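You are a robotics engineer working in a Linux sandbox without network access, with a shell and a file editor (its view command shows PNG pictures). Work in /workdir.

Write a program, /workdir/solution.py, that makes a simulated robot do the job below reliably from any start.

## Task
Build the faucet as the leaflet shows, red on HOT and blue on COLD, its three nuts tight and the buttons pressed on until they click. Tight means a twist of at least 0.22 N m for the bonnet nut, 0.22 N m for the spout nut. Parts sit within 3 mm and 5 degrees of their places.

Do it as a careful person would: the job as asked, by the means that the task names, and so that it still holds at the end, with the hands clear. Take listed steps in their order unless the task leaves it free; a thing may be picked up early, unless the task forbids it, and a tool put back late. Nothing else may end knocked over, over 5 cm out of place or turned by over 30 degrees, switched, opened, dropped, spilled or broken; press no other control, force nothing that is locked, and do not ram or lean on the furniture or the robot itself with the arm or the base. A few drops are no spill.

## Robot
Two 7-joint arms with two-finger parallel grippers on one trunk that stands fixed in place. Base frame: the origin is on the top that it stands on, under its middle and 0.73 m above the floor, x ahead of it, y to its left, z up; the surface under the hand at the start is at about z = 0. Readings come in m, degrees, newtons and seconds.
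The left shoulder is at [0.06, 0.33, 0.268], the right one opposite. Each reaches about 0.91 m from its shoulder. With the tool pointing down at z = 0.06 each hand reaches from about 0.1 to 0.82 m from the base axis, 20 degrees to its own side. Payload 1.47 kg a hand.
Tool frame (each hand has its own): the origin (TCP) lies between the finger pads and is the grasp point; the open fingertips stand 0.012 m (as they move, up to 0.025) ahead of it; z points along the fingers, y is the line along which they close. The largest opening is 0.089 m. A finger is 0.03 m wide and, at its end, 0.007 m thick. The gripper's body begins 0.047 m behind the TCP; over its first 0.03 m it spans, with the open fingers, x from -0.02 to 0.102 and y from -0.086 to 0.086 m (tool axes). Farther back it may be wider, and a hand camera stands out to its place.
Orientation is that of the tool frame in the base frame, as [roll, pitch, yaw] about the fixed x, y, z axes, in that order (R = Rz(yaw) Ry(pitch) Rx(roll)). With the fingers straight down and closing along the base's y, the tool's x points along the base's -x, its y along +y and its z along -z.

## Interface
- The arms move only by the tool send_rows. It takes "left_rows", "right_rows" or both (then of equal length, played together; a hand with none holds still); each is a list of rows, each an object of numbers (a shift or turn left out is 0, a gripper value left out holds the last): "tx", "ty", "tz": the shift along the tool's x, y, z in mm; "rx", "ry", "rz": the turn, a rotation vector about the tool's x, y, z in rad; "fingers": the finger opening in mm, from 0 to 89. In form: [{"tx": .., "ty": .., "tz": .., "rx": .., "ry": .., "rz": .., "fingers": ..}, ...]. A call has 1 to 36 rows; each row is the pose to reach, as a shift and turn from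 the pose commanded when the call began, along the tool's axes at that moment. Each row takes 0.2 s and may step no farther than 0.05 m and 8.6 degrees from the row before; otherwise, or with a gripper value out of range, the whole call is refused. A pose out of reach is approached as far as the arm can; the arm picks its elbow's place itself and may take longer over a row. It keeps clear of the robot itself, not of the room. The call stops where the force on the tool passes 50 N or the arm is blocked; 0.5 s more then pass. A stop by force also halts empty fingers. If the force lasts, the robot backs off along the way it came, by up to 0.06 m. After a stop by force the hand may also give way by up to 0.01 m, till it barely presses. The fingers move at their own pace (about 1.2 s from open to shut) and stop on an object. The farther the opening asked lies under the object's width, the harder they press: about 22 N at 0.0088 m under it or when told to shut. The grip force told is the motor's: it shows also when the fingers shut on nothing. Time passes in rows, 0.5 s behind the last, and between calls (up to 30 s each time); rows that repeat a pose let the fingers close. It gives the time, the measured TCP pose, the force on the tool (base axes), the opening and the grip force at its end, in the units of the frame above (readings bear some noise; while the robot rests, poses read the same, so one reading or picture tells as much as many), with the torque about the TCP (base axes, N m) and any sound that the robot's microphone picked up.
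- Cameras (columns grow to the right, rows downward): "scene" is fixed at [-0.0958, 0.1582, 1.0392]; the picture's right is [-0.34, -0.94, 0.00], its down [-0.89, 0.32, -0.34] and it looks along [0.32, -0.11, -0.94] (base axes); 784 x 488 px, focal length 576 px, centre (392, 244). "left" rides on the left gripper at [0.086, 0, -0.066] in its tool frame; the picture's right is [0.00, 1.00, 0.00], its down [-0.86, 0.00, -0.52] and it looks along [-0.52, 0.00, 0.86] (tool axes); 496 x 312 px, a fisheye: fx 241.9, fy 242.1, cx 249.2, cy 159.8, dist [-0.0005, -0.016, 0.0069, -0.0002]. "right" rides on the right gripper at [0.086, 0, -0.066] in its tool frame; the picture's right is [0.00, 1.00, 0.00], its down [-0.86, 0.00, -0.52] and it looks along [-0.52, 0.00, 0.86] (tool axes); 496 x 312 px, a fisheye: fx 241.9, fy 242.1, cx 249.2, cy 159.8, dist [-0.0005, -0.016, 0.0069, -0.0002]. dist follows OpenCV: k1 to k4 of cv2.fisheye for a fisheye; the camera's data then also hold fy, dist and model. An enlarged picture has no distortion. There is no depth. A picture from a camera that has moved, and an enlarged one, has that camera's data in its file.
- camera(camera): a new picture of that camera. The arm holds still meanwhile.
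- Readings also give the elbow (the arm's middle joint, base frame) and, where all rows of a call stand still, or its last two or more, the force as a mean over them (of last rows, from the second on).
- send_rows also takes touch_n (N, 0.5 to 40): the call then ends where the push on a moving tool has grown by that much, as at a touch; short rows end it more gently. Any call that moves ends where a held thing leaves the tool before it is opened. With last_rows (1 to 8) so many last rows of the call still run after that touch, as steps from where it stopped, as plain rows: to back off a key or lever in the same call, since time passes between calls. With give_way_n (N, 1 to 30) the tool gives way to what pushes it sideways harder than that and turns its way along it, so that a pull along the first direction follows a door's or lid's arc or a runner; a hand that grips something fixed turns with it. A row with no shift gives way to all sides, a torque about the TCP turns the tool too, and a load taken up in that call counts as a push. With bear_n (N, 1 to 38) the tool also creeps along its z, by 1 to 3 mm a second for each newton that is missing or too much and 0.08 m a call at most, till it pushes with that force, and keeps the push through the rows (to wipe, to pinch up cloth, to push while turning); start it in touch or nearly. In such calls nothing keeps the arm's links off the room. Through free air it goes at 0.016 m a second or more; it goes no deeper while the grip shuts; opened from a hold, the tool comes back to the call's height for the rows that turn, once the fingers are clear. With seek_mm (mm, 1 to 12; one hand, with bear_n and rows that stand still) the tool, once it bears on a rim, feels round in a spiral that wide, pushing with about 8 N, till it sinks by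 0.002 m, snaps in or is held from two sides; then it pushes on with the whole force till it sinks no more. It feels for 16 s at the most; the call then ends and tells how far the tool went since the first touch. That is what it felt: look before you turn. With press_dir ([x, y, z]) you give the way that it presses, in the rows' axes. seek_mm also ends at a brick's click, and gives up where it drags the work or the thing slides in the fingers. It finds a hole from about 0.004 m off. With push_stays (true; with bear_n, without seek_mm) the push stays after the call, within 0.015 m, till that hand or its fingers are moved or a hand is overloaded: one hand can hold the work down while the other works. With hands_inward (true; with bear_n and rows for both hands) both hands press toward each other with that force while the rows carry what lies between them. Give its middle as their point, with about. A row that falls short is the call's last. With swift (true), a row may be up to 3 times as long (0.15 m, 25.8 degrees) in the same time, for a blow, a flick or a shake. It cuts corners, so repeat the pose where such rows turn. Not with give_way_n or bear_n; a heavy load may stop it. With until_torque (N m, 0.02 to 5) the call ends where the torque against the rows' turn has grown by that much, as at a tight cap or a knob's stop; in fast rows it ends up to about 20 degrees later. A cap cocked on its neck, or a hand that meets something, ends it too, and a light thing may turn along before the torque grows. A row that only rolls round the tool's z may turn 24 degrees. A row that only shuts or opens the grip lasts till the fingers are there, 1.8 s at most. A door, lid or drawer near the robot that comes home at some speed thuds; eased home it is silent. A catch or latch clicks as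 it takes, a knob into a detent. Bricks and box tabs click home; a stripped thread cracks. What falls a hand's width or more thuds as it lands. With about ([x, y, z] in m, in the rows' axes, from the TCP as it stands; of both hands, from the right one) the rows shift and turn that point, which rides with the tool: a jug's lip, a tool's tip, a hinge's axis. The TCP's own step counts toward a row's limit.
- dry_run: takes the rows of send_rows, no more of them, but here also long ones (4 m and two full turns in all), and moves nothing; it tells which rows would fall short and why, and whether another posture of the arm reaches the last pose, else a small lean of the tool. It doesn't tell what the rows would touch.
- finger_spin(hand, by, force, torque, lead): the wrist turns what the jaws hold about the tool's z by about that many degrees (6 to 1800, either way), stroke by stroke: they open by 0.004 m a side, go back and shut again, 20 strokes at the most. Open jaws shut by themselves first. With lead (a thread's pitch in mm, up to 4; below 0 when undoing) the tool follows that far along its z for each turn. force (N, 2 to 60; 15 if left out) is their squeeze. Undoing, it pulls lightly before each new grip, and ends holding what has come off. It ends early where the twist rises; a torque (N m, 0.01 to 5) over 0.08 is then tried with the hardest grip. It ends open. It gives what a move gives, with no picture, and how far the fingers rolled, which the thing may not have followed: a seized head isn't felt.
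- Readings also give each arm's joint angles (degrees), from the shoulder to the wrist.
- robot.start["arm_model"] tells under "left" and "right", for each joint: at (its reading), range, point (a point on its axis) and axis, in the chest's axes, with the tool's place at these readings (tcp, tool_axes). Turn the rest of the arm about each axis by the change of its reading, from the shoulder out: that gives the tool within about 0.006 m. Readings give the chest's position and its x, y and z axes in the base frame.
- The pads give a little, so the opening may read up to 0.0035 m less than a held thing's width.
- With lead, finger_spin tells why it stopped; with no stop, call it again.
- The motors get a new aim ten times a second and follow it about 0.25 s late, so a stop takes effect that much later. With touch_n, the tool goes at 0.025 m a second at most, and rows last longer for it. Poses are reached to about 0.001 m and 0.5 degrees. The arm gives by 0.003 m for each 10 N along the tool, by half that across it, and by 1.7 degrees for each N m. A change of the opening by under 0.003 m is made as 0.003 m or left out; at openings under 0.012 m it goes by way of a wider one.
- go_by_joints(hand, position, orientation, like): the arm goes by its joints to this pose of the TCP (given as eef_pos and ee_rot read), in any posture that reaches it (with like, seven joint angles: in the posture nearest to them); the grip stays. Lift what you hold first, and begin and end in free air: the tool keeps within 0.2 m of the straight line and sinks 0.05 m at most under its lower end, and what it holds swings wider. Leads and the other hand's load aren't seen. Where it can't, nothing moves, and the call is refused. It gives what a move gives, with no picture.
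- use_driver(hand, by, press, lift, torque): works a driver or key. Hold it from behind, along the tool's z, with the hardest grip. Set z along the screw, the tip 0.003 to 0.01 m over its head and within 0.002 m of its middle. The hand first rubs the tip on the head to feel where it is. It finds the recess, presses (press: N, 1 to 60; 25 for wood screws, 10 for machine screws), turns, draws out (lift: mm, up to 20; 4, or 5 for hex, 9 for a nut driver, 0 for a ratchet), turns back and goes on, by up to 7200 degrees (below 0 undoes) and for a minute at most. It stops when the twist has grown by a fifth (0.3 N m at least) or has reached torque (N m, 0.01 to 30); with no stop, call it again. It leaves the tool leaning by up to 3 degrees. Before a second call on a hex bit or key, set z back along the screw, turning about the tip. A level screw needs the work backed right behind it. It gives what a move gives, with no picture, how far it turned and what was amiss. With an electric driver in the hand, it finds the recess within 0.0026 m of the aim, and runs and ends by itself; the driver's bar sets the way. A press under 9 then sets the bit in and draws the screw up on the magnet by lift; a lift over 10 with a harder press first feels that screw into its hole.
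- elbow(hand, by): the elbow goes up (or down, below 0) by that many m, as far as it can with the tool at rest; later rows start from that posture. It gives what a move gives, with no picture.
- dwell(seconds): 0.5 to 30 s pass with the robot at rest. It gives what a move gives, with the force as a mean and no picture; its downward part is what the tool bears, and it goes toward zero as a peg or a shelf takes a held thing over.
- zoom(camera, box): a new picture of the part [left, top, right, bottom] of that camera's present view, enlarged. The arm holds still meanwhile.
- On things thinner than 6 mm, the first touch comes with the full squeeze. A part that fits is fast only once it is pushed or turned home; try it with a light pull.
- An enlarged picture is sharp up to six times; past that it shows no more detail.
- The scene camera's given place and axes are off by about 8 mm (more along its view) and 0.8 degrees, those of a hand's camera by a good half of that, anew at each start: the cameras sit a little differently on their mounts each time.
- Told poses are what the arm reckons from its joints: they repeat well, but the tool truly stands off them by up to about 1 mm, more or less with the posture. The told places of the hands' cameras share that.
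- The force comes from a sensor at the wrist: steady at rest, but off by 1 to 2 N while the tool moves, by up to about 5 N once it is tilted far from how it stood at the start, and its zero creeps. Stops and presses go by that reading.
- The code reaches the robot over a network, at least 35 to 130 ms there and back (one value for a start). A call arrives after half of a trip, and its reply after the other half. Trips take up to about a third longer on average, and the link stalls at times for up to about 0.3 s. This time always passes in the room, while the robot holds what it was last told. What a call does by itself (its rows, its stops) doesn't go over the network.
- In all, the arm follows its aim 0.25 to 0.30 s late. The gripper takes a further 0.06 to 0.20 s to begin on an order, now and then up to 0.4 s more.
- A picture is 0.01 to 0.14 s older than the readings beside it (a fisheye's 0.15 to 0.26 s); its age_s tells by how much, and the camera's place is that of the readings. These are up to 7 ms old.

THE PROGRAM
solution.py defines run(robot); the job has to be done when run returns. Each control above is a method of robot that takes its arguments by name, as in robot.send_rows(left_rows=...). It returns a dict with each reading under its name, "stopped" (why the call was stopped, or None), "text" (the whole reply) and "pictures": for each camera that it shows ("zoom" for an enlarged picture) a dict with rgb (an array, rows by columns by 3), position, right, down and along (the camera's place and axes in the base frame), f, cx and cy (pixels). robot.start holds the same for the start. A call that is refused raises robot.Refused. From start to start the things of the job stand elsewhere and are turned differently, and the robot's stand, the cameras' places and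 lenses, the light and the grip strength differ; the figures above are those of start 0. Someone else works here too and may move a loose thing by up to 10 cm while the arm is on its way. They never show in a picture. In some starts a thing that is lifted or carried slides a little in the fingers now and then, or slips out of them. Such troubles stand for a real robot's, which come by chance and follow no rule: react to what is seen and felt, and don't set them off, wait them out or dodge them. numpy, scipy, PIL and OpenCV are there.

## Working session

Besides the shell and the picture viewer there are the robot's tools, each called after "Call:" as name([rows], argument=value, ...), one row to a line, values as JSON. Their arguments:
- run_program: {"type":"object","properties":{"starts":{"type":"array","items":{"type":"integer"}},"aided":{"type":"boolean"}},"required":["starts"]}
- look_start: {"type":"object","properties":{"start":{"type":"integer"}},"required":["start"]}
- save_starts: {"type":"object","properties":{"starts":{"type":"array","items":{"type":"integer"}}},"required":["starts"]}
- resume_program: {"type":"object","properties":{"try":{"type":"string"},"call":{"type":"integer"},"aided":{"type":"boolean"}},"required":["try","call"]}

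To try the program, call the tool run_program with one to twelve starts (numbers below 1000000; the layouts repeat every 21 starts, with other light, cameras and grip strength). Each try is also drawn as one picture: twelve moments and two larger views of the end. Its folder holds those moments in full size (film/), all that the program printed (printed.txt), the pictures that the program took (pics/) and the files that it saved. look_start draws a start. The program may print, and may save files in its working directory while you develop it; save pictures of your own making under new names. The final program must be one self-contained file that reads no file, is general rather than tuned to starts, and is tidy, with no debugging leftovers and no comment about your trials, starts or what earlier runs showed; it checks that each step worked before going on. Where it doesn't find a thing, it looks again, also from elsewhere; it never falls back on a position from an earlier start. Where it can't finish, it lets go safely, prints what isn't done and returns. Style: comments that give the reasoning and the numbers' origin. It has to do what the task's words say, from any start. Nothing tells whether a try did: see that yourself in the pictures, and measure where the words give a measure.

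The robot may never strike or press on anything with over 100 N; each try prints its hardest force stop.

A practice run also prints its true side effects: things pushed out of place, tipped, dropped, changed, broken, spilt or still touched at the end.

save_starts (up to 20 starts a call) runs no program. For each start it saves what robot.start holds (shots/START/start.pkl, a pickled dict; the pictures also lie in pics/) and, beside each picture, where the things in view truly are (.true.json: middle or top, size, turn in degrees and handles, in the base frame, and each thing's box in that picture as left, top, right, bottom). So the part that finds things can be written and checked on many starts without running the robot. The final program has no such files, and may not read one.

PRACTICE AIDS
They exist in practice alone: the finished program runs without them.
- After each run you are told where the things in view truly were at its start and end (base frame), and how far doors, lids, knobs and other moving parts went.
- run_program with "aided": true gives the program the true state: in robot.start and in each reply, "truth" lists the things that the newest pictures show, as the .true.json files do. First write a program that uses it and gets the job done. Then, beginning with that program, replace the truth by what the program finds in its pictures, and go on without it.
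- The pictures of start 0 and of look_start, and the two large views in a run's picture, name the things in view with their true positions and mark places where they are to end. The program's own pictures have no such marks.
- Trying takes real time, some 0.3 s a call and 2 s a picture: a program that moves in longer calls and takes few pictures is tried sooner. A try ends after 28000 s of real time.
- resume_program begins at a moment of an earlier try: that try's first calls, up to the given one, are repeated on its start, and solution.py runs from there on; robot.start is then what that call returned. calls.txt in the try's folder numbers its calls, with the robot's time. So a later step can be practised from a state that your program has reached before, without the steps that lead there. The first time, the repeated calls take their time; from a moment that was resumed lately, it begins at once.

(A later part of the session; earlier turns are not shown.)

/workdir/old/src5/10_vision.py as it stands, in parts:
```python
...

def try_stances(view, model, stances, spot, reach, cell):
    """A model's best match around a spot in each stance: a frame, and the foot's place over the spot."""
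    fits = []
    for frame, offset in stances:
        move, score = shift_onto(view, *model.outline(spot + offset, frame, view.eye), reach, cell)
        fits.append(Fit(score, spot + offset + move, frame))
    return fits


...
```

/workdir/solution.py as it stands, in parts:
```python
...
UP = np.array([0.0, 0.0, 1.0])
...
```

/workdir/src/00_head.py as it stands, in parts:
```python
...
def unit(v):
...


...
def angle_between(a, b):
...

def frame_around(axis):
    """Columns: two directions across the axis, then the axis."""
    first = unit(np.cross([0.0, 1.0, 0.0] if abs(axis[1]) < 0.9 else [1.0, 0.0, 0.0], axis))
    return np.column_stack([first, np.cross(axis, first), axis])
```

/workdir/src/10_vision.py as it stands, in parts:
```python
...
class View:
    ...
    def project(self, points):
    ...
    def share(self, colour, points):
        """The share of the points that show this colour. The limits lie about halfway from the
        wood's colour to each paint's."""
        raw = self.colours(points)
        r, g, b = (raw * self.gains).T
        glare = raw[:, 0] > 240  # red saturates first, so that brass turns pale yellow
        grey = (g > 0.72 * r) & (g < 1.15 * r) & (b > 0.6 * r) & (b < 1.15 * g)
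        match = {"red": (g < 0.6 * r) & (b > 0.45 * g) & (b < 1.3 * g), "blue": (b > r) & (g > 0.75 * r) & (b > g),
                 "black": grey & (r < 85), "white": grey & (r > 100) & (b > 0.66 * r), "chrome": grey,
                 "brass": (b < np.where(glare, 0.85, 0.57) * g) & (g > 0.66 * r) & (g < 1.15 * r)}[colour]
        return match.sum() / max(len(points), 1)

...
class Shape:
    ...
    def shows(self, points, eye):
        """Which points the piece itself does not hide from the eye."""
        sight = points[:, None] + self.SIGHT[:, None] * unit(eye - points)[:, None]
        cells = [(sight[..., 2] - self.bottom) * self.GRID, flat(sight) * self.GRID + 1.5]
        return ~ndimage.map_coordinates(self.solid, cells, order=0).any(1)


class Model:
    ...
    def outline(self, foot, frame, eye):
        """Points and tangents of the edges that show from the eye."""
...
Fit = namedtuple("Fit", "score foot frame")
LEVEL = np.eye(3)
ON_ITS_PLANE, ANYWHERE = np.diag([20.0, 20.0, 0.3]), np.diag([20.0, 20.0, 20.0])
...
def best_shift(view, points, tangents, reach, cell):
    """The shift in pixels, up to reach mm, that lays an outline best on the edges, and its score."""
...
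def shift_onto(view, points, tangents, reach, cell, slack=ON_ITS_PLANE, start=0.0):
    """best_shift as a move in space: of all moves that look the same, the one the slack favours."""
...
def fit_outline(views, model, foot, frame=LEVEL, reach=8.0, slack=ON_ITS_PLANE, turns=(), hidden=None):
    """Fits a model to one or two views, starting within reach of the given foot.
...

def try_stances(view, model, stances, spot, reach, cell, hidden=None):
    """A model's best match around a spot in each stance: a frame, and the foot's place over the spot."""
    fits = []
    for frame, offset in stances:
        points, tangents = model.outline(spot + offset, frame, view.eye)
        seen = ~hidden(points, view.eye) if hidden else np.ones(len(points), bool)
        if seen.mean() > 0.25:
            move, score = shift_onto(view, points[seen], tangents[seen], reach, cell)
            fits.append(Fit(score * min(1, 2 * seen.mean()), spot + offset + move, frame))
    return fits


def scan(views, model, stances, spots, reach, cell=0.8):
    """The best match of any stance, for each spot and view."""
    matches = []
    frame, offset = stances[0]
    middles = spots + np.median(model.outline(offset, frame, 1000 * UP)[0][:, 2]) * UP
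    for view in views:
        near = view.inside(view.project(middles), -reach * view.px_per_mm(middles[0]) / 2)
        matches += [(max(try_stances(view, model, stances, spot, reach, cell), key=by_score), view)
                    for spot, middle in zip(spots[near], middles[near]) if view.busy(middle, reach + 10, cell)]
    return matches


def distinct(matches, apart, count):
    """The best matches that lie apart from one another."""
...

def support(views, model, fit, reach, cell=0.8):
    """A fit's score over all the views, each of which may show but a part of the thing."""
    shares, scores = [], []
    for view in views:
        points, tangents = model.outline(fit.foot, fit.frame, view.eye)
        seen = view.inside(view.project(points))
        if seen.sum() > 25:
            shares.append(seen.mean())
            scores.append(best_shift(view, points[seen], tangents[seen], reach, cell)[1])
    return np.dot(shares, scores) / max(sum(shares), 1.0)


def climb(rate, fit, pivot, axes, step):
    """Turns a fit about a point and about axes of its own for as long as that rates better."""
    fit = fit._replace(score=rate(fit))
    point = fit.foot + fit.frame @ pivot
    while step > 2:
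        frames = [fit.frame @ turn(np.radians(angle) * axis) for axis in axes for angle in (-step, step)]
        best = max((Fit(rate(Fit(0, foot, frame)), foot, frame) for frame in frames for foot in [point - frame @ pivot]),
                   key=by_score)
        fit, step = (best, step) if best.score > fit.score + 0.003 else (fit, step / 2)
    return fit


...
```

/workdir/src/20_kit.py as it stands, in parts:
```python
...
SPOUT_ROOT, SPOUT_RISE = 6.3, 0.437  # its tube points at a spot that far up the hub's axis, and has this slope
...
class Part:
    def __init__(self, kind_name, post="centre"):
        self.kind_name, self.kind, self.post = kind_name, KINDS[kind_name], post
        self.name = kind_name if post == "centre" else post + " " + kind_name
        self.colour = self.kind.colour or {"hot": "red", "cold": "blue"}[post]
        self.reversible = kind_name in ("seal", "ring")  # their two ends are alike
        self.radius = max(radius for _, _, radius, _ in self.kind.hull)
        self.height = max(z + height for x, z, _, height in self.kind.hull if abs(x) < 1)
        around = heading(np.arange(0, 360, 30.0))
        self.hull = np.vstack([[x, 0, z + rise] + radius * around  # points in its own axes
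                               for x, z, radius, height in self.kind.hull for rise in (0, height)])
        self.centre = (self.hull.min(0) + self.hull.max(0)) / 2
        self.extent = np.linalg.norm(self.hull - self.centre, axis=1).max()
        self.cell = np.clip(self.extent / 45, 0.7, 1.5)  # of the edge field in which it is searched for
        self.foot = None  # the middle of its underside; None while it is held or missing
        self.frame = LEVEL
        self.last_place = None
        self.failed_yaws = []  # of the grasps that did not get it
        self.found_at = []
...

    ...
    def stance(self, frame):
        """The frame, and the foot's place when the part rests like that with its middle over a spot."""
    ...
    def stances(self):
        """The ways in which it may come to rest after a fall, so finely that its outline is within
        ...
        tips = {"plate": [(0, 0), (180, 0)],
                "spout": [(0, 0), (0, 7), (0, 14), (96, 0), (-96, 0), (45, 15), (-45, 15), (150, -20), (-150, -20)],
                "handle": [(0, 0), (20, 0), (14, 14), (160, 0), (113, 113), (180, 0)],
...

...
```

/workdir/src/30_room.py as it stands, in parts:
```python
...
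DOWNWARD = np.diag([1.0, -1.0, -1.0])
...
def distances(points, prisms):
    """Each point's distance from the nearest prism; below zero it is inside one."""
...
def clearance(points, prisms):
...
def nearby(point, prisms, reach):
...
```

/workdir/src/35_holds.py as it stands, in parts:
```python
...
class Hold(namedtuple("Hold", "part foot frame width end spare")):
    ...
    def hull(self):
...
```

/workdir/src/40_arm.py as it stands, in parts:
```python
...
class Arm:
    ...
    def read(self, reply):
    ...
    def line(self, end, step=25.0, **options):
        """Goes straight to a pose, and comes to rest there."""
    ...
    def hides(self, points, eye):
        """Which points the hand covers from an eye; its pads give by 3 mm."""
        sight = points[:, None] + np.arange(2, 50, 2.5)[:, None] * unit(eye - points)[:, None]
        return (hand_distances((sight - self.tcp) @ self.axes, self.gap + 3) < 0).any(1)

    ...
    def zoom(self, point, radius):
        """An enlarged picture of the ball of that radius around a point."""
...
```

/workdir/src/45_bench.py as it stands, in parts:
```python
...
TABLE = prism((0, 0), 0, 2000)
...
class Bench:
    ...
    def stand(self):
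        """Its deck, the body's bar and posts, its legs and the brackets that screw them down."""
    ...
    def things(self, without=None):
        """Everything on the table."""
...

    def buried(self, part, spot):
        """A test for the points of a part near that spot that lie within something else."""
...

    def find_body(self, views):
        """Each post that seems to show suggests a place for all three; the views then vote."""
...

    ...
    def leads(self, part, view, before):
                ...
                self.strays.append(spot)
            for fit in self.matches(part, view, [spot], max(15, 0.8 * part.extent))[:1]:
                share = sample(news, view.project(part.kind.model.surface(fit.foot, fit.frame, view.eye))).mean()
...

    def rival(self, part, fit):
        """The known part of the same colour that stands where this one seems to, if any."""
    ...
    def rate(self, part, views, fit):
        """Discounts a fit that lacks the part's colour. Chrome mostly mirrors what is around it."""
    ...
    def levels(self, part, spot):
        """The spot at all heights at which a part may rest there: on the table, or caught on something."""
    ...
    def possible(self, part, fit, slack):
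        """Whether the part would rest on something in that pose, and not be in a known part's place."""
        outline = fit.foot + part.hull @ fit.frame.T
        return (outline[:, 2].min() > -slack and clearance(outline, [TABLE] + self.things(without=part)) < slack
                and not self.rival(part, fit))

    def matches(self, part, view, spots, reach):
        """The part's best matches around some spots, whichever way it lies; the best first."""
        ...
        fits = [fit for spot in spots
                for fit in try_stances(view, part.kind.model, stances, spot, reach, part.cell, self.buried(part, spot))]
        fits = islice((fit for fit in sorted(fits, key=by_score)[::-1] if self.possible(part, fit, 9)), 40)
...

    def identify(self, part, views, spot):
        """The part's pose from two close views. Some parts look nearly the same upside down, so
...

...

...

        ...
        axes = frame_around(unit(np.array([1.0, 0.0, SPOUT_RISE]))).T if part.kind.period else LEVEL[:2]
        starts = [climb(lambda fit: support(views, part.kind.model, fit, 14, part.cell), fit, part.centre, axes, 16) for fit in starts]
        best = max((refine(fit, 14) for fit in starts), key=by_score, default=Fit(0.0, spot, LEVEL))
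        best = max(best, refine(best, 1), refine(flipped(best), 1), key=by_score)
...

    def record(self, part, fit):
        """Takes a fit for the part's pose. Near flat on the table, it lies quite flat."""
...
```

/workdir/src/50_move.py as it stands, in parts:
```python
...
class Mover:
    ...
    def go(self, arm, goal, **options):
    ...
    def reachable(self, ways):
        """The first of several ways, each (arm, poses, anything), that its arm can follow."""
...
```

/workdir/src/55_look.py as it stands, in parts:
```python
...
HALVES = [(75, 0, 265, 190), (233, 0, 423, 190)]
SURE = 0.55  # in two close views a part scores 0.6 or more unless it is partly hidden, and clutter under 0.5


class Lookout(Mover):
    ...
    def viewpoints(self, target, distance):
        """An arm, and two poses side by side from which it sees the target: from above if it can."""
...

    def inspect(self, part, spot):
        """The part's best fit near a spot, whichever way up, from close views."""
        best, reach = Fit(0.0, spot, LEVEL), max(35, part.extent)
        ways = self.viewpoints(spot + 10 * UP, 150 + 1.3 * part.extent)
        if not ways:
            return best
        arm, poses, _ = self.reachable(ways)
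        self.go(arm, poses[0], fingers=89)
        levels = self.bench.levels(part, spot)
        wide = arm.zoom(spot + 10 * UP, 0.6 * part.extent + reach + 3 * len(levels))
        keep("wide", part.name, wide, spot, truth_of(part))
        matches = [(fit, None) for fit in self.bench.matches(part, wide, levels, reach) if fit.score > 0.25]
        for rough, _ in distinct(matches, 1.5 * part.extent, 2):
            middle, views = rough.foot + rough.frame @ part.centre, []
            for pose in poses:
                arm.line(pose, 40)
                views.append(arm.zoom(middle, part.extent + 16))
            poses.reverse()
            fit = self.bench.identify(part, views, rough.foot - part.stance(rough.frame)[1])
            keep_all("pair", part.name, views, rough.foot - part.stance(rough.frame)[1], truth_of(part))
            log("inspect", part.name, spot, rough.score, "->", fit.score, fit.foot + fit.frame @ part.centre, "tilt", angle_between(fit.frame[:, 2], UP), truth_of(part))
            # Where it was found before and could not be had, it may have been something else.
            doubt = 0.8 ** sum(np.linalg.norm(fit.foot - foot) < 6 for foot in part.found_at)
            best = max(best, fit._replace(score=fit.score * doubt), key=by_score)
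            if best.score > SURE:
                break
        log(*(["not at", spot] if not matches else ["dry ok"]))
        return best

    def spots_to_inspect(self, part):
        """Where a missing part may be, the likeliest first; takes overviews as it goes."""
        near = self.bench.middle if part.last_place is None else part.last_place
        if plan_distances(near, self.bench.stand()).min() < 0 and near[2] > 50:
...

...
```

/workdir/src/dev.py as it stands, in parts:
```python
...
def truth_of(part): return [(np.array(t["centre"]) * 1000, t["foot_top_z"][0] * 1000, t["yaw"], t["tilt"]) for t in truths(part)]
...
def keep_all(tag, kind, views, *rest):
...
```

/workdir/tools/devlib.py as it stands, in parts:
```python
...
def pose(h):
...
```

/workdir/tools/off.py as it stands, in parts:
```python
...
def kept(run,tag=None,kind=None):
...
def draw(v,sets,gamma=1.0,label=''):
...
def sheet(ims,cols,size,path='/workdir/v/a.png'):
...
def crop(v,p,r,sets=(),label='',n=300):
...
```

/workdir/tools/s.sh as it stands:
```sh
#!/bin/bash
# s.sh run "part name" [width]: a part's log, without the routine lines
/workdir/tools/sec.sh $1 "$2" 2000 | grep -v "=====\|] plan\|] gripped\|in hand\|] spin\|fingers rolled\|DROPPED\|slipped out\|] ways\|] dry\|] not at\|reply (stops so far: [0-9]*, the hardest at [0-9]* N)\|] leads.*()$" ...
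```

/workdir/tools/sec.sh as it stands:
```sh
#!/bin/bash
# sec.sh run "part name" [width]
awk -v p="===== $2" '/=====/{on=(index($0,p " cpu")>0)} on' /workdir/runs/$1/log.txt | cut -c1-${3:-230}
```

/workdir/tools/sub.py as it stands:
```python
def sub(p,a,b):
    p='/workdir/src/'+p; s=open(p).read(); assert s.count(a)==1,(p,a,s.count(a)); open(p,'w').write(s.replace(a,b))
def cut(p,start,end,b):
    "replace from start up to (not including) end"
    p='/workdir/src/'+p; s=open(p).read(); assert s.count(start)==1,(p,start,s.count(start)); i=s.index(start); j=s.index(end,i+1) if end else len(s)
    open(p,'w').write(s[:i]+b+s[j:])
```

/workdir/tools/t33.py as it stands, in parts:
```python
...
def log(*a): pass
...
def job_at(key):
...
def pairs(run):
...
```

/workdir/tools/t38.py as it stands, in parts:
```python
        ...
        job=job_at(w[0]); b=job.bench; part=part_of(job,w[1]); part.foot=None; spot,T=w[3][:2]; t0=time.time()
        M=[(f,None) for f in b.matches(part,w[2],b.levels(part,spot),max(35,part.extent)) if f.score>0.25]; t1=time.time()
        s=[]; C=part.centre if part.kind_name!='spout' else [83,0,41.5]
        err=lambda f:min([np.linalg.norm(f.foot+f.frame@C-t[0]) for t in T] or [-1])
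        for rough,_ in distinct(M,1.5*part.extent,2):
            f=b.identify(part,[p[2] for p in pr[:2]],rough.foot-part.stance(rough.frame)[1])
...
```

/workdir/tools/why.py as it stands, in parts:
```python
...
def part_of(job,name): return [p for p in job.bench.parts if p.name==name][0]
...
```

```bash
cd /workdir && python3 - <<'E' &&
import sys; sys.path.insert(0,'tools')
from sub import sub,cut
sub('10_vision.py','(b > 0.6 * r) & (b < 1.15 * g)','(b > np.where(r < 85, 0.6, 0.67) * r) & (b < 1.15 * g)')
sub('10_vision.py','"white": grey & (r > 100) & (b > 0.66 * r),','"white": grey & (r > 100),')
sub('45_bench.py','''        return (outline[:, 2].min() > -slack and clearance(outline, [TABLE] + self.things(without=part)) < slack
                and not self.rival(part, fit))''','''        return (clearance(outline, [TABLE] + self.stand()[:1]) > -slack and not self.rival(part, fit)
                and clearance(outline, [TABLE] + self.things(without=part)) < slack)''')
E
cat > tools/t44.py <<'E'
exec(open('/workdir/tools/t33.py').read())
W=[w for w in kept('036','wide') if w[0][3:]=='s4:818'][0]
job=job_at(W[0]); b=job.bench; part=part_of(job,W[1]); part.foot=None; spot,T=W[3][:2]; v=W[2]
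_print(spot,b.levels(part,spot))
M=b.matches(part,v,b.levels(part,spot),max(35,part.extent)); ims=[]
for f in M[:3]: ims.append(draw(v,[ol(v,part.kind.model,f)],label='%.2f z%.0f'%(f.score,f.foot[2])))
c=T[1][0]; best=[]
for fr,off in part.stances():
    if abs(angle_between(fr[:,2],UP)-30)<2:
        foot=c-fr@part.centre; p,t=part.kind.model.outline(foot,fr,v.eye)
        best.append(Fit(best_shift(v,p,t,8,part.cell)[1],foot,fr))
f=max(best,key=by_score); o=f.foot+part.hull@f.frame.T
_print(f.score,b.possible(part,f,9),b.rival(part,f),clearance(o,b.things(without=part)),b.rate(part,[v],f).score)
ims.append(draw(v,[ol(v,part.kind.model,f)],label='true %.2f'%f.score)); sheet(ims,4,390)
for key,b,part,views,spot,T in pairs('036'):
    if key[3:]=='s4:662':
        f=b.identify(part,views,spot)
        M=b.matches(part,views[0],[spot],12+part.extent/5)
        for f in M[:40:4]:
            g=fit_outline(views,part.kind.model,f.foot,f.frame,14,ON_ITS_PLANE,[UP]); h=fit_outline(views,part.kind.model,g.foot,g.frame,1,ANYWHERE,LEVEL)
            _print('%.2f %.2f %.2f'%(f.score,g.score,h.score),f.frame[:,2]*100,h.foot+h.frame@[83,0,41.5]-T[0][0],(h.foot+part.hull@h.frame.T)[:,2].min())
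E
python3 tools/t44.py
```

```text
[ 320.  -126.5   70. ] [array([ 320. , -126.5,    0. ]), array([ 320. , -126.5,   13.7]), array([ 320. , -126.5,   27.5]), array([ 320. , -126.5,   41.2]), array([ 320. , -126.5,   54.9]), array([ 320. , -126.5,   68.6]), array([ 320. , -126.5,   82.4]), array([ 320. , -126.5,   96.1]), array([ 320. , -126.5,  109.8]), array([ 320. , -126.5,  123.5]), array([ 320. , -126.5,  137.3]), array([ 320. , -126.5,  151. ])]
0.5023891501230736 True None 0.4378357987788597 0.5023891501230736
0.51 0.36 0.38 [-10.9 -98.9 -10.5] [-4.1 -1.9  2.4] -0.9450730078224439
0.45 0.32 0.36 [ -2.2 -99.4 -10.5] [ 0.4 -7.3  1.8] -2.529569182126128
0.43 0.18 0.23 [-21.3  43.  -87.7] [17.9 -3.1 25.4] -5.822546183732484
0.42 0.11 0.16 [-11.8  -2.9  99.3] [-2.  -6.  19.4] 0.5368455168530306
0.41 0.20 0.24 [-12.3 -72.6  67.6] [ 4.6 -6.5 14.9] 2.120713061588976
0.40 0.08 0.09 [  0.   0. 100.] [ 1.1 -0.7 21.8] -4.086854650651475
0.39 0.18 0.23 [12.1  1.6 99.3] [16.1  4.5 14.1] -4.849095046096334
0.39 0.18 0.19 [-11.9  -2.4  99.3] [-0.1 -6.3 19.2] 0.25885455198345486
0.38 0.22 0.25 [-12.1  -1.3  99.3] [ 0.8  3.6 15.8] -2.2467030684598117
0.38 0.20 0.24 [-12.   -1.9  99.3] [ 0.   0.7 17.8] -1.4292548057433978
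```

View /workdir/v/a.png

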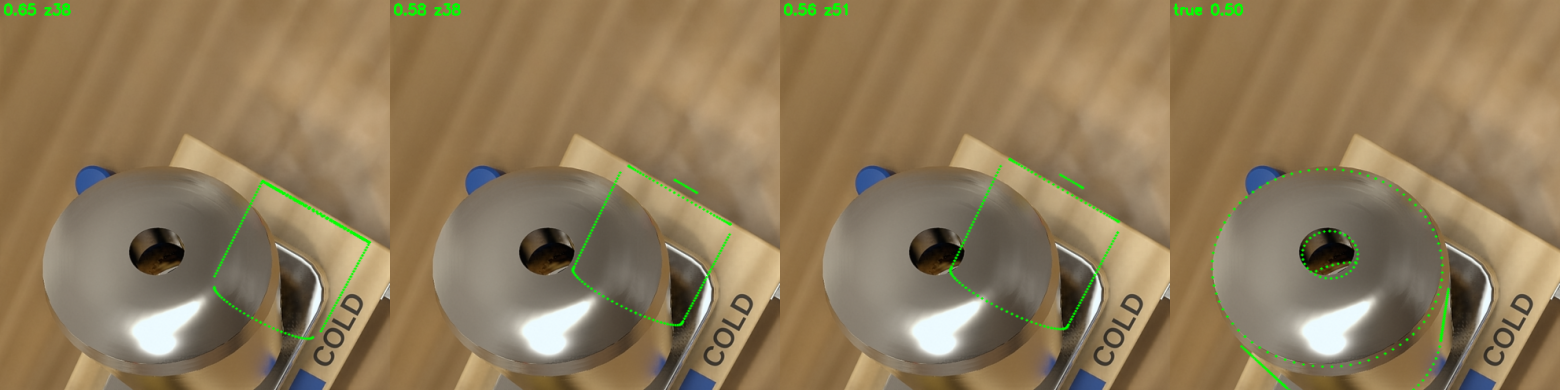

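```bash
cd /workdir && python3 - <<'E' &&
import sys; sys.path.insert(0,'tools')
from sub import sub,cut
sub('20_kit.py','(96, 0), (-96, 0)','(96, 4), (-96, 4)')
cut('45_bench.py','    def buried(self','    def find_body','''    def screen(self, part, spot):
        """A test for the points of a part near that spot that the stand or a holder hides from an eye."""
        things = nearby(spot, self.stand() + self.holders, part.extent + 50)
        return lambda points, eye: (distances(sight_lines(points, eye, np.arange(0, 80, 12)), things) < -2).any(1)

''')
import re
for f in ('45_bench.py','55_look.py'):
    s=open('src/'+f).read().replace('.buried(','.screen('); open('src/'+f,'w').write(s)
sub('00_head.py','def frame_around(axis):','''def sight_lines(points, eye, steps):
    """For each point, the points that many mm nearer to the eye."""
    return points[:, None] + steps[:, None] * unit(eye - points)[:, None]


def frame_around(axis):''')
sub('10_vision.py','points[:, None] + self.SIGHT[:, None] * unit(eye - points)[:, None]','sight_lines(points, eye, self.SIGHT)')
sub('40_arm.py','points[:, None] + np.arange(2, 50, 2.5)[:, None] * unit(eye - points)[:, None]','sight_lines(points, eye, np.arange(2, 50, 2.5))')
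E
python3 tools/t44.py | cut -c1-100 | tail -11 | head -4; cat > tools/t45.py <<'E'
exec(open('/workdir/tools/t33.py').read())
for key,b,part,views,spot,T in pairs('036'):
    if key[3:]=='s4:662':
        M=b.matches(part,views[0],[spot],12+part.extent/5); f=M[0]; ims=[]
        g=fit_outline(views,part.kind.model,f.foot,f.frame,14,ON_ITS_PLANE,[UP]); h=fit_outline(views,part.kind.model,g.foot,g.frame,1,ANYWHERE,LEVEL)
        for v in views: ims+=[crop(v,h.foot+h.frame@[x,0,z],40,[ol(v,part.kind.model,h)],'%.2f'%h.score,390) for x,z in ((10,15),(165,60))]
        sheet(ims,4,390)
E
python3 tools/t45.py
```

```text
0.5023891501230736 True None 0.4378357987788597 0.5023891501230736
0.51 0.28 0.41 [-10.7 -98.9 -10.6] [-4.5  0.4  2.5] -0.8600241296187647
0.46 0.16 0.23 [-23.2  42.  -87.7] [18.8 -5.  26.1] -5.483530696314801
0.43 0.18 0.23 [-21.3  43.  -87.7] [17.9 -3.1 25.4] -5.822546183732484
```

View /workdir/v/a.png

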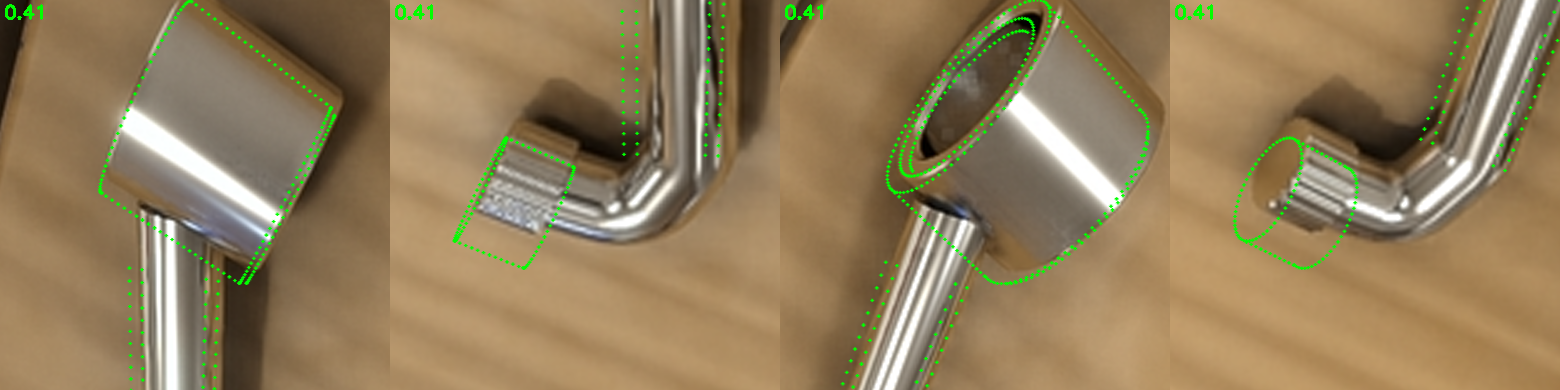

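```bash
cd /workdir && python3 - <<'E' &&
import sys; sys.path.insert(0,'tools')
from sub import sub,cut
sub('45_bench.py','''        starts = [climb(lambda fit: support(views, part.kind.model, fit, 14, part.cell), fit, part.centre, axes, 16) for fit in starts]
''','''        starts[2:] = [climb(lambda fit: support(views, part.kind.model, fit, 14, part.cell), fit, part.centre, axes, 16)
                      for fit in starts]
''')
sub('55_look.py','''SURE = 0.55  # in two close views a part scores 0.6 or more unless it is partly hidden, and clutter under 0.5
''','')
sub('55_look.py','''            if best.score > SURE:
                break
        log''','''            if best.score > part.sure:
                break
        log''')
sub('55_look.py','if best.score > SURE:','if best.score > part.sure:')
sub('20_kit.py','''        self.foot = None  # the''','''        # In two close views a part scores 0.6 or more unless it is partly hidden, and clutter under 0.5.
        # Both figures are lower for the spout with its long outline.
        self.sure = 0.4 if kind_name == "spout" else 0.55
        self.foot = None  # the''')
E
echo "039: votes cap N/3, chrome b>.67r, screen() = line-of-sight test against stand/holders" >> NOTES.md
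(OMP_NUM_THREADS=1 python3 tools/t33.py 036,035,031 > /tmp/a.txt 2>&1 & OMP_NUM_THREADS=1 python3 tools/t38.py 036 spout,shroud > /tmp/b.txt 2>&1; wait); grep -o "x0.[3-9][0-9][s0-9:]*\|s[0-9]*:[0-9]* 0.[0-5][0-9] e[0-9]*" /tmp/a.txt | tr '\n' ' '; grep -v "true [0-9][0-9][0-9] away" /tmp/b.txt;  grep "true [0-9][0-9][0-9] away" /tmp/b.txt | grep -o "> 0.[0-9]*" | tr '\n' ' '; tools/build.sh dev_run
```

```text
x0.46s22:129 x0.35 x0.35 x0.35 x0.34 x0.30 s4:662 0.20 e50 s4:822 0.29 e44 s4:937 0.23 e19 s3:748 0.57 e1 036s1:767 spout true 0 away t14 | 26s 20s r0.69 e1 > 0.76 e1 t13
036s1:814 spout true 47 away t147 | 9s 29s r0.44 e38 > 0.26 e13 t69 ; r0.42 e84 > 0.00 e90 t6
036s1:859 cold shroud true 3 away t180 | 1s 2s r0.76 e1 > 0.82 e1 t179
036s2:568 spout true 74 away t17 | 9s 14s r0.61 e23 > 0.66 e6 t13
036s2:654 spout nut true 0 away t0 | 1s 2s r0.86 e-1 > 0.78 e-1 t178
036s4:658 spout true 14 away t96 | 8s 18s r0.49 e39 > 0.00 e23 t96 ; r0.46 e25 > 0.00 e23 t96
036s4:792 cold shroud true 65 away t29 | 7s 3s r0.42 e113 > 0.09 e120 t89
036s4:814 cold shroud true 98 away t29 | 1s 0s 
036s4:818 cold shroud true 19 away t29 | 14s 7s r0.58 e111 > 0.29 e96 t89 ; r0.54 e80 > 0.01 e98 t5
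036s4:907 cold shroud true 66 away t29 | 7s 3s r0.44 e113 > 0.19 e116 t61
036s4:933 cold shroud true 19 away t29 | 14s 3s r0.56 e93 > 0.00 e126 t75
> 0.30 > 0.00 
```

```bash
cd /workdir && cat > tools/t46.py <<'E'
exec(open('/workdir/tools/t33.py').read())
ims=[]
for key in ('s4:818','s4:658'):
    W=[w for w in kept('036','wide') if w[0][3:]==key][0]
    job=job_at(W[0]); b=job.bench; part=part_of(job,W[1]); part.foot=None; spot,T=W[3][:2]; v=W[2]
    M=b.matches(part,v,b.levels(part,spot),max(35,part.extent))
    for f in M[:4]: ims.append(draw(v,[ol(v,part.kind.model,f)],label='%.2f z%.0f t%d'%(f.score,f.foot[2],angle_between(f.frame[:,2],UP))))
    _print(len(M),v.eye,[(round(f.score,2),int(min(np.linalg.norm(f.foot+f.frame@part.centre-t[0]) for t in T))) for f in M[:20]])
sheet(ims,4,390)
E
python3 tools/t46.py
```

```text
40 [ 271.3 -146.4  263.5] [(np.float64(0.58), 110), (0.54, 92), (np.float64(0.54), 93), (np.float64(0.54), 80), (0.54, 107), (np.float64(0.53), 81), (0.53, 92), (np.float64(0.53), 107), (np.float64(0.52), 93), (0.52, 31), (0.51, 68), (0.51, 18), (0.51, 9), (0.51, 50), (0.5, 74), (0.5, 79), (0.5, 91), (0.5, 84), (0.49, 32), (0.49, 106)]
40 [374.6 486.4 268.9] [(0.49, 34), (0.47, 11), (0.46, 29), (0.46, 35), (0.45, 13), (0.45, 38), (0.45, 30), (0.45, 34), (0.45, 31), (0.45, 34), (0.45, 68), (0.44, 31), (0.44, 22), (0.44, 38), (0.44, 20), (0.43, 36), (0.43, 21), (0.43, 22), (0.43, 25), (0.43, 30)]
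```

View /workdir/v/a.png

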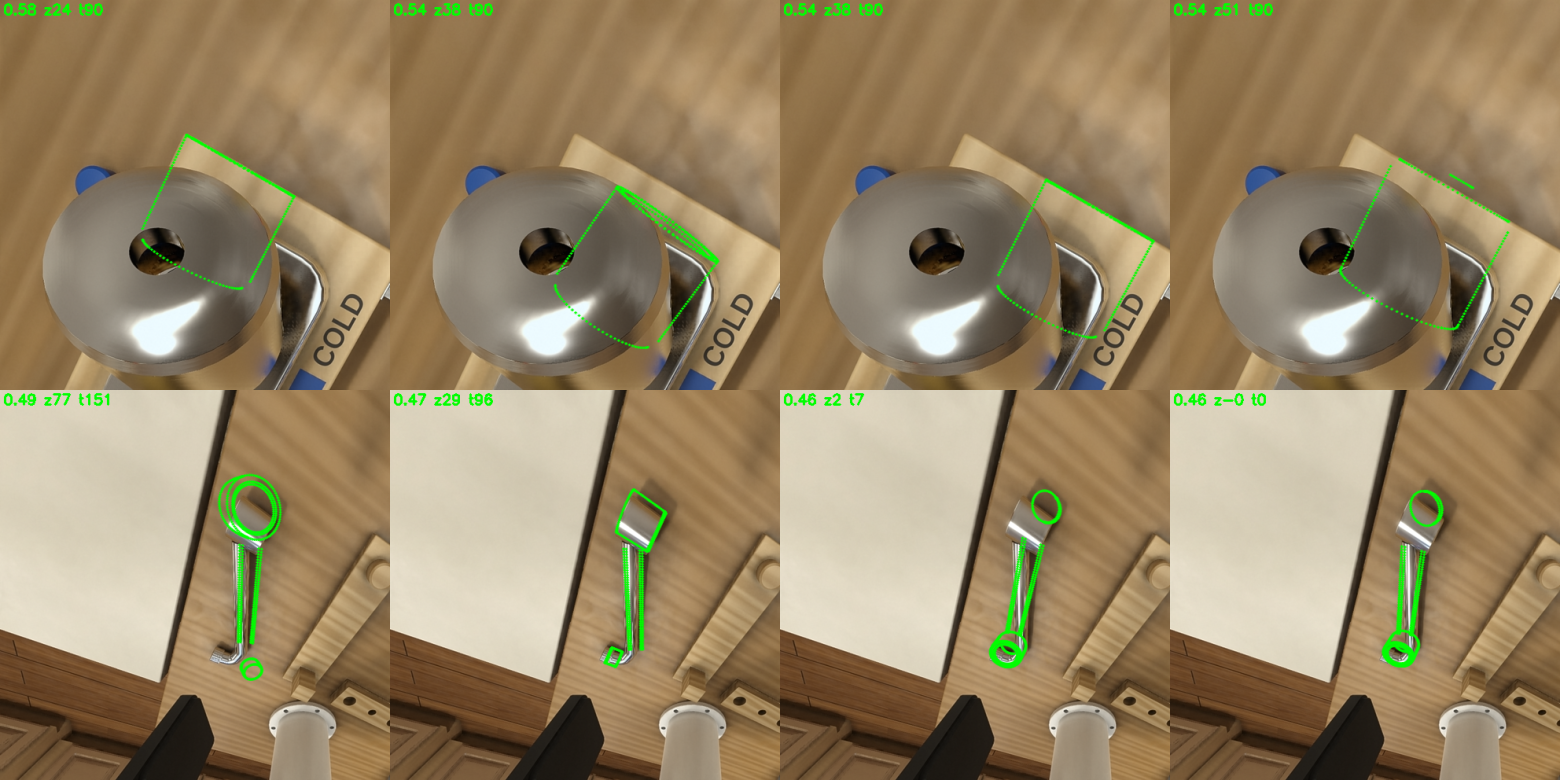

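```bash
cd /workdir && python3 - <<'E' &&
import sys; sys.path.insert(0,'tools')
from sub import sub,cut
cut('10_vision.py','def try_stances(','def scan(','''def try_stances(view, model, stances, spot, reach, cell):
    """A model's best match around a spot in each stance: a frame, and the foot's place over the spot."""
    return [Fit(score, spot + offset + move, frame) for frame, offset in stances
            for move, score in [shift_onto(view, *model.outline(spot + offset, frame, view.eye), reach, cell)]]


''')
cut('10_vision.py','def support(','def climb(','''def support(views, model, fit, reach, cell=0.8, hidden=None):
    """A fit's score over all the views, each of which may show but a part of the thing."""
    shares, total = 0.0, 0.0
    for view in views:
        points, tangents = model.outline(fit.foot, fit.frame, view.eye)
        inside = view.inside(view.project(points))
        seen = inside & ~hidden(points, view.eye) if hidden else inside
        if seen.sum() > 25:
            shares += inside.mean()
            total += seen.mean() * best_shift(view, points[seen], tangents[seen], reach, cell)[1]
    return total / max(shares, 1.0)


''')
cut('45_bench.py','    def matches(self','    def record(self','''    def matches(self, part, views, spots, reach):
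        """The part's best matches around some spots, whichever way it lies; the best first."""
        model, stances, hidden = part.kind.model, part.stances(), self.screen(part, spots[0])
        fits = [fit for spot in spots for fit in try_stances(views[0], model, stances, spot, reach, part.cell)]
        fits = islice((fit for fit in sorted(fits, key=by_score)[::-1] if self.possible(part, fit, 9)), 40 * len(views))
        fits = [fit._replace(score=support(views, model, fit, 4 + part.extent / 40, part.cell, hidden)) for fit in fits]
        return sorted((self.rate(part, views, fit) for fit in fits), key=by_score)[::-1]

    def identify(self, part, views, spot):
        """The part's pose from two close views. Some parts look nearly the same upside down, so
        both ways up are fitted; the usual one wins a tie."""
        model, hidden = part.kind.model, self.screen(part, spot)

        def refine(fit, reach, free=True):
            turns = LEVEL if part.kind.period else frame_around(fit.frame[:, 2]).T[:2]
            freedom = (ANYWHERE, turns) if free else (ON_ITS_PLANE, [UP])
            fit = self.rate(part, views, fit_outline(views, model, fit.foot, fit.frame, reach, *freedom, hidden))
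            return fit._replace(score=(fit.score + 0.01 * fit.frame[2, 2]) * self.possible(part, fit, 6))

        def flipped(fit):
            return Fit(0, fit.foot + part.height * fit.frame[:, 2], fit.frame @ DOWNWARD)

        def alike(a, b):
            axes = [0, 2] if part.kind_name == "spout" else [2]
            return abs(a.foot[2] - b.foot[2]) < 20 and all(angle_between(a.frame[:, k], b.frame[:, k]) < 25 for k in axes)

        starts = []
        spots = [level for level in self.levels(part, spot) if abs(level[2] - spot[2]) < 25] or [spot]
        for fit in self.matches(part, views, spots, 12 + part.extent / 5):
            if len(starts) < 5 and not any(alike(fit, other) for other in starts):
                starts.append(fit)
        # Mostly it lies as one of its stances has it; if it leans on something, it has to be turned to fit.
        axes = frame_around(unit(np.array([1.0, 0.0, SPOUT_RISE]))).T if part.kind.period else LEVEL[:2]
        turned = [climb(lambda fit: support(views, model, fit, 14, part.cell, hidden), fit, part.centre, axes, 16)
                  for fit in starts]
        best = max([refine(fit, 6, free=False) for fit in starts[:2]] + [refine(fit, 14) for fit in turned],
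                   key=by_score, default=Fit(0.0, spot, LEVEL))
        best = max(best, refine(best, 1), refine(flipped(best), 1), key=by_score)
        return flipped(best)._replace(score=best.score) if part.reversible and best.frame[2, 2] < 0 else best

''')
sub('45_bench.py','self.matches(part, view, [spot]','self.matches(part, [view], [spot]')
sub('45_bench.py','things = nearby(spot, self.stand() + self.holders, part.extent + 50)','things = nearby(spot, self.stand() + self.holders, 2 * part.extent + 70)')
cut('55_look.py','    def inspect(self','    def spots_to_inspect','''    def inspect(self, part, spot):
        """The part's best fit near a spot, whichever way up, from close views."""
        def both_views(point, radius):
            poses.sort(key=lambda pose: np.linalg.norm(pose.tcp - arm.tcp))
            first = arm.zoom(point, radius)
            arm.line(poses[1], 40)
            return [first, arm.zoom(point, radius)]

        best, reach = Fit(0.0, spot, LEVEL), max(35, part.extent)
        ways = self.viewpoints(spot + 10 * UP, 150 + 1.3 * part.extent)
        if not ways:
            return best
        arm, poses, _ = self.reachable(ways)
        self.go(arm, poses[0], fingers=89)
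        levels = self.bench.levels(part, spot)
        wide = both_views(spot + 10 * UP, 0.6 * part.extent + reach + 3 * len(levels))
        keep_all("wide", part.name, wide, spot, truth_of(part))
        matches = [(fit, None) for fit in self.bench.matches(part, wide, levels, reach) if fit.score > 0.25]
        for rough, _ in distinct(matches, part.extent, 2):
            views = both_views(rough.foot + rough.frame @ part.centre, part.extent + 16)
            fit = self.bench.identify(part, views, rough.foot - part.stance(rough.frame)[1])
            keep_all("pair", part.name, views, rough.foot - part.stance(rough.frame)[1], truth_of(part))
            log("inspect", part.name, spot, rough.score, "->", fit.score, fit.foot + fit.frame @ part.centre, "tilt", angle_between(fit.frame[:, 2], UP), truth_of(part))
            # Where it was found before and could not be had, it may have been something else.
            doubt = 0.8 ** sum(np.linalg.norm(fit.foot - foot) < 6 for foot in part.found_at)
            best = max(best, fit._replace(score=fit.score * doubt), key=by_score)
            if best.score > part.sure:
                break
        log(*(["not at", spot] if not matches else ["dry ok"]))
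        return best

''')
sub('55_look.py','''        hidden = self.bench.screen(part, part.foot)
        rough = max(try_stances(view, model, stances, part.foot, 12, 0.5, hidden), key=by_score, default=Fit(0, part.foot, part.frame))
''','''        hidden = self.bench.screen(part, part.foot)
        rough = max(try_stances(view, model, stances, part.foot, 12, 0.5), key=by_score)
''')
s=open('tools/t38.py').read().replace("b.matches(part,w[2],","b.matches(part,[w[2]]+[p[2] for p in pr[1:2]],").replace("1.5*part.extent","part.extent"); open('tools/t38.py','w').write(s)
E
(OMP_NUM_THREADS=1 python3 tools/t33.py 036,035,031 > /tmp/a.txt 2>&1 & OMP_NUM_THREADS=1 python3 tools/t38.py 036 spout,shroud > /tmp/b.txt 2>&1; wait); grep -o "x0.[3-9][0-9][s0-9:]*\|s[0-9]*:[0-9]* 0.[0-5][0-9] e[0-9]*" /tmp/a.txt | tr '\n' ' '; grep -v "true [0-9][0-9][0-9] away" /tmp/b.txt;  grep "true [0-9][0-9][0-9] away" /tmp/b.txt | grep -o "> 0.[0-9]*" | tr '\n' ' '; tools/build.sh dev_run
```

```text
x0.46s22:129 x0.31 x0.37 x0.31 x0.31 x0.34 x0.30 s2:572 0.55 e5 x0.30 s4:662 0.38 e4 s4:822 0.29 e44 x0.35 s4:937 0.37 e5 s3:748 0.57 e1 x0.37 x0.40s2:831 x0.34 036s1:767 spout true 0 away t14 | 22s 19s r0.70 e1 > 0.76 e1 t13
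036s1:814 spout true 47 away t147 | 8s 28s r0.29 e97 > 0.30 e113 t163 ; r0.28 e38 > 0.22 e24 t96
036s1:859 cold shroud true 3 away t180 | 1s 2s r0.81 e1 > 0.83 e1 t180
036s2:568 spout true 74 away t17 | 8s 14s r0.57 e13 > 0.55 e5 t14
036s2:654 spout nut true 0 away t0 | 1s 2s r0.87 e-1 > 0.77 e-1 t178
036s4:658 spout true 14 away t96 | 8s 16s r0.46 e9 > 0.46 e2 t96 ; r0.35 e30 > 0.37 e5 t96
036s4:792 cold shroud true 65 away t29 | 7s 4s r0.26 e51 > 0.24 e53 t91
036s4:814 cold shroud true 98 away t29 | 1s 0s 
036s4:818 cold shroud true 19 away t29 | 13s 8s r0.59 e2 > 0.62 e2 t28 ; r0.45 e15 > 0.62 e2 t28
036s4:907 cold shroud true 66 away t29 | 7s 4s r0.26 e116 > 0.08 e115 t91
036s4:933 cold shroud true 19 away t29 | 14s 7s r0.63 e2 > 0.80 e1 t28 ; r0.55 e108 > 0.46 e94 t90
> 0.32 > 0.36 > 0.26 > 0.35 
```

Call:
run_program(starts=[49,52], aided=true)

```text
start 49: the program ran to its end; ended at 1105 s after 487 calls; force stops 0; side effects: none; picture: runs/039_start49/film.png
truly, at the start (base frame, m): cover plate middle [0.23, -0.071, 0.007], turned -78.0 degrees; valve seal middle [0.198, -0.271, 0.007], turned -120.0 degrees; hot cartridge middle [0.154, 0.104, 0.037], turned -97.0 degrees; valve shroud middle [0.318, -0.258, 0.025], turned -86.0 degrees; cross handle middle [0.459, 0.07, 0.008], turned -55.0 degrees; valve seal middle [0.135, -0.203, 0.007], turned -126.0 degrees; cold cartridge middle [0.165, 0.204, 0.037], turned -97.0 degrees; valve shroud middle [0.245, -0.367, 0.025], turned -102.0 degrees; cross handle middle [0.401, 0.226, 0.008], turned -30.0 degrees; spray diverter middle [0.159, 0.154, 0.022], turned -97.0 degrees; bearing ring middle [0.58, -0.278, 0.004], turned -93.0 degrees; swivel spout middle [0.327, 0.331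, 0.056], turned -90.0 degrees; bonnet nut middle [0.26, 0.159, 0.009], turned -121.0 degrees; hot button middle [0.33, -0.354, 0.006], turned -65.0 degrees; bonnet nut middle [0.323, 0.215, 0.009], turned -89.0 degrees; cold button middle [0.427, -0.199, 0.006], turned -103.0 degrees
truly, at the end (base frame, m): cover plate middle [0.36, -0.05, 0.07], turned -90.0 degrees; valve seal middle [0.36, 0.051, 0.08], turned -105.0 degrees; hot cartridge middle [0.36, 0.052, 0.119], turned -71.0 degrees; valve shroud middle [0.36, -0.152, 0.102], turned -56.0 degrees; cross handle middle [0.36, 0.052, 0.135], turned 0.0 degrees; valve seal middle [0.36, -0.152, 0.08], turned -149.0 degrees; cold cartridge middle [0.36, -0.152, 0.119], turned -107.0 degrees; valve shroud middle [0.36, 0.053, 0.102], turned -37.0 degrees; cross handle middle [0.36, -0.151, 0.135], turned -90.0 degrees; spray diverter middle [0.36, -0.05, 0.116], turned -89.0 degrees; bearing ring middle [0.36, -0.05, 0.081], turned 11.0 degrees; swivel spout middle [0.278, -0.048, 0.127], turned -92.0 degrees; bonnet nut middle [0.36, -0.152, 0.109], turned -161.0 degrees; hot button middle [0.36, 0.052, 0.149], turned -10.0 degrees; bonnet nut middle [0.36, 0.052, 0.109], turned -128.0 degrees; cold button middle [0.36, -0.151, 0.151], turned -13.0 degrees
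Trouble with the cold handle: the fingers did not close on it
The faucet is built.

start 52: the program ran to its end; ended at 1077 s after 457 calls; force stops 0; side effects: none; picture: runs/039_start52/film.png
truly, at the start (base frame, m): cover plate middle [0.184, 0.014, 0.007], turned -69.0 degrees; valve seal middle [0.169, -0.211, 0.007], turned -114.0 degrees; hot cartridge middle [0.166, 0.199, 0.037], turned -102.0 degrees; valve shroud middle [0.263, -0.17, 0.025], turned -100.0 degrees; cross handle middle [0.352, 0.201, 0.008], turned -55.0 degrees; valve seal middle [0.114, -0.237, 0.007], turned -62.0 degrees; cold cartridge middle [0.186, 0.297, 0.037], turned -102.0 degrees; valve shroud middle [0.282, -0.323, 0.025], turned -79.0 degrees; cross handle middle [0.358, 0.307, 0.008], turned -10.0 degrees; spray diverter middle [0.176, 0.248, 0.022], turned -102.0 degrees; bearing ring middle [0.46, -0.296, 0.004], turned -63.0 degrees; swivel spout middle [0.282, 0.407, 0.056], turned -88.0 degrees; bonnet nut middle [0.262, 0.208, 0.009], turned -88.0 degrees; hot button middle [0.34, -0.283, 0.006], turned -67.0 degrees; bonnet nut middle [0.257, 0.284, 0.009], turned -91.0 degrees; cold button middle [0.283, -0.233, 0.006], turned -64.0 degrees
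truly, at the end (base frame, m): cover plate middle [0.31, 0.001, 0.07], turned -90.0 degrees; valve seal middle [0.31, -0.102, 0.08], turned -112.0 degrees; hot cartridge middle [0.31, 0.102, 0.119], turned -102.0 degrees; valve shroud middle [0.31, -0.102, 0.102], turned 35.0 degrees; cross handle middle [0.31, 0.102, 0.135], turned 180.0 degrees; valve seal middle [0.31, 0.101, 0.08], turned -88.0 degrees; cold cartridge middle [0.31, -0.102, 0.119], turned -147.0 degrees; valve shroud middle [0.31, 0.102, 0.102], turned -20.0 degrees; cross handle middle [0.31, -0.101, 0.135], turned -90.0 degrees; spray diverter middle [0.31, 0.0, 0.116], turned -128.0 degrees; bearing ring middle [0.31, 0.0, 0.081], turned 5.0 degrees; swivel spout middle [0.228, 0.002, 0.127], turned -92.0 degrees; bonnet nut middle [0.31, 0.102, 0.109], turned -118.0 degrees; hot button middle [0.31, 0.102, 0.149], turned -15.0 degrees; bonnet nut middle [0.31, -0.102, 0.109], turned -155.0 degrees; cold button middle [0.31, -0.102, 0.149], turned -49.0 degrees
The faucet is built.
```

```bash
cd /workdir && for r in 039_start49 039_start52; do grep -c elbow runs/$r/log.txt; grep -h "unwind\|short\|] dry\|refit\|mount" runs/$r/log.txt | cut -c1-150; grep "] on post" runs/$r/log.txt | awk '{for(i=1;i<=NF;i++) if($i ~ /^[01]\.[0-9][0-9]$/){printf "%s:%s ",$(i-1),$i; break}}'; echo; grep "] look" runs/$r/log.txt | awk '{for(i=1;i<=NF;i++) if($i ~ /^[01]\.[0-9][0-9]$/){printf "%s:%s ",$(i-1),$i; break}}'; echo; grep ===== runs/$r/log.txt | awk '{printf "%s ",$NF}'; echo; done; tools/s.sh 039_start49 "cold handle" | head -12;  tools/s.sh 039_start49 "cold button"
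```

```text
30
[80 88s] mount right [-2.4 -2.7 -0.3  1.9  0.4 -0.7] 1=[360.8  51.7 109.2] 0=[360.6 -50.6 125. ] -1=[ 360.3 -152.4  109.2] 9 0.16
[106 119s] mount left [-0.2 -2.2  3.8  3.3  8.3  2.5] 1=[359.5  52.  109.2] 0=[359.6 -49.8 125. ] -1=[ 360.  -152.   109.2] 9 0.15
[106 119s] refit 0.63 [545.4  -6.2   0.1] -2.66 8
[311 710s] short [ 1.1 -1.5  5. ] [-28.7 -13.6 -26.9 105.2  -6.1  87.5 -84.5]
[424 1002s] dry left hand would fall short: row 26, 27, 28, 29, 30 (row 26: joint 2, 7 at its end (1 is at the shoulder); short by 0.002 m and 34.0 de
plate:0.48 diverter:0.56 cartridge:0.79 cartridge:0.82 ring:0.53 nut:0.56 nut:0.59 spout:0.92 shroud:0.75 shroud:0.71 nut:0.63 handle:0.57 handle:0.56 
plate:0.70 diverter:0.94 seal:0.84 seal:0.83 cartridge:0.77 cartridge:0.82 ring:0.96 nut:0.76 nut:0.83 spout:0.84 shroud:0.85 shroud:0.85 nut:0.78 handle:0.72 handle:0.69 handle:0.63 button:0.87 button:0.91 
86.07 87.04 88.15 88.94 89.68 90.90 91.99 92.74 94.05 95.31 95.99 97.14 98.48 100.28 100.86 101.30 120.74 121.62 
26
[78 90s] mount right [ -4.   -4.1   2.1   0.6 -14.9  -6. ] 1=[310.8 102.7 109.2] 0=[310.8   0.8 125. ] -1=[ 310.7 -101.2  109.2] 9 0.13
[104 122s] mount left [ 3.  -0.4 -4.7 -1.8  6.9  1.1] 1=[310.4 101.5 109.2] 0=[310.4  -0.4 125. ] -1=[ 310.6 -102.4  109.2] 9 0.15
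[104 122s] refit 0.70 [463.6 -25.2  -0.8] 1.19 8
[308 711s] short [-3.8 -2.1  6. ] [-21.5 -14.3 -32.7 105.1  -7.5  87.2 -83.3]
plate:0.45 diverter:0.35 cartridge:0.82 cartridge:0.83 ring:0.57 nut:0.55 nut:0.60 spout:0.78 shroud:0.65 shroud:0.69 nut:0.68 handle:0.54 handle:0.55 
plate:0.72 diverter:0.86 seal:0.83 seal:0.86 cartridge:0.81 cartridge:0.81 ring:0.92 nut:0.81 nut:0.81 spout:0.84 shroud:0.84 shroud:0.86 nut:0.75 handle:0.71 handle:0.71 button:0.88 button:0.90 
87.15 88.12 89.17 89.76 90.58 91.79 92.76 93.62 94.80 96.08 96.71 98.04 99.02 100.52 101.22 101.93 102.96 
397 look 0.69 [400 226 -0.4] off [0.7 -0.2 -0.4] yaw 59 62
402 PRINT Trouble with the: the fingers did not close on it
412 leads left (335 230) ((0.62 [362 133 0]) (0.53 [361 142 0]) (0.29 [346 129 0]) (0.62 [363 129 0]) (0.56 [367 135 0]) (0.22 [345 142 0]) (0.26 [346 124 0]))
413 elbow left -168 [24 -65 5.6 154 -2.6 75 28]
422 inspect [363 129 0] 0.58 -> 0.71 [362 135 7.4] tilt 0.85 (([360 52 135] 127 0 0) ([363 135 8] 0 -30 0))
423 elbow left 146 [53 -15 -41 153 12 45 -115]
427 elbow left 106 [-13 -16 -38 105 -10 88 -80]
431 look 0.63 [363 133 -0.1] off [0.9 -1.2 -0.1] yaw 60 60
436 elbow right -47 [40 33 21 100 -21 54 -33]
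441 lowered [-0.4 -0.1 127] force [-0.4 0.5 2.1] (44 -8 0.10) TRUE shift [1.1 -1.1 -0.1] tilt 0
445 on post 0.56 [-0.1 -0.3 -1.1] best (0.56 [360 -152 125]) yaw -0.19 (([360 52 135] 127 0 0) ([360 -151 135] 127 -90 0))
470 look 0.91 [427 -199 0.1] off [0.2 0.2 0.1] yaw 0 0.00
479 lowered [0.5 0.2 145] force [0.3 1 3.5] (45 -7.70 -0.20) TRUE shift [0.3 -1.4 0] tilt 0
480 reply (heard: snap)
484 pressed 0.41 [1.4 0.7 1.1]
487 elbow right -71 [-16 -15 -36 104 -9.1 88 -81]
487 PRINT The faucet is built.
```

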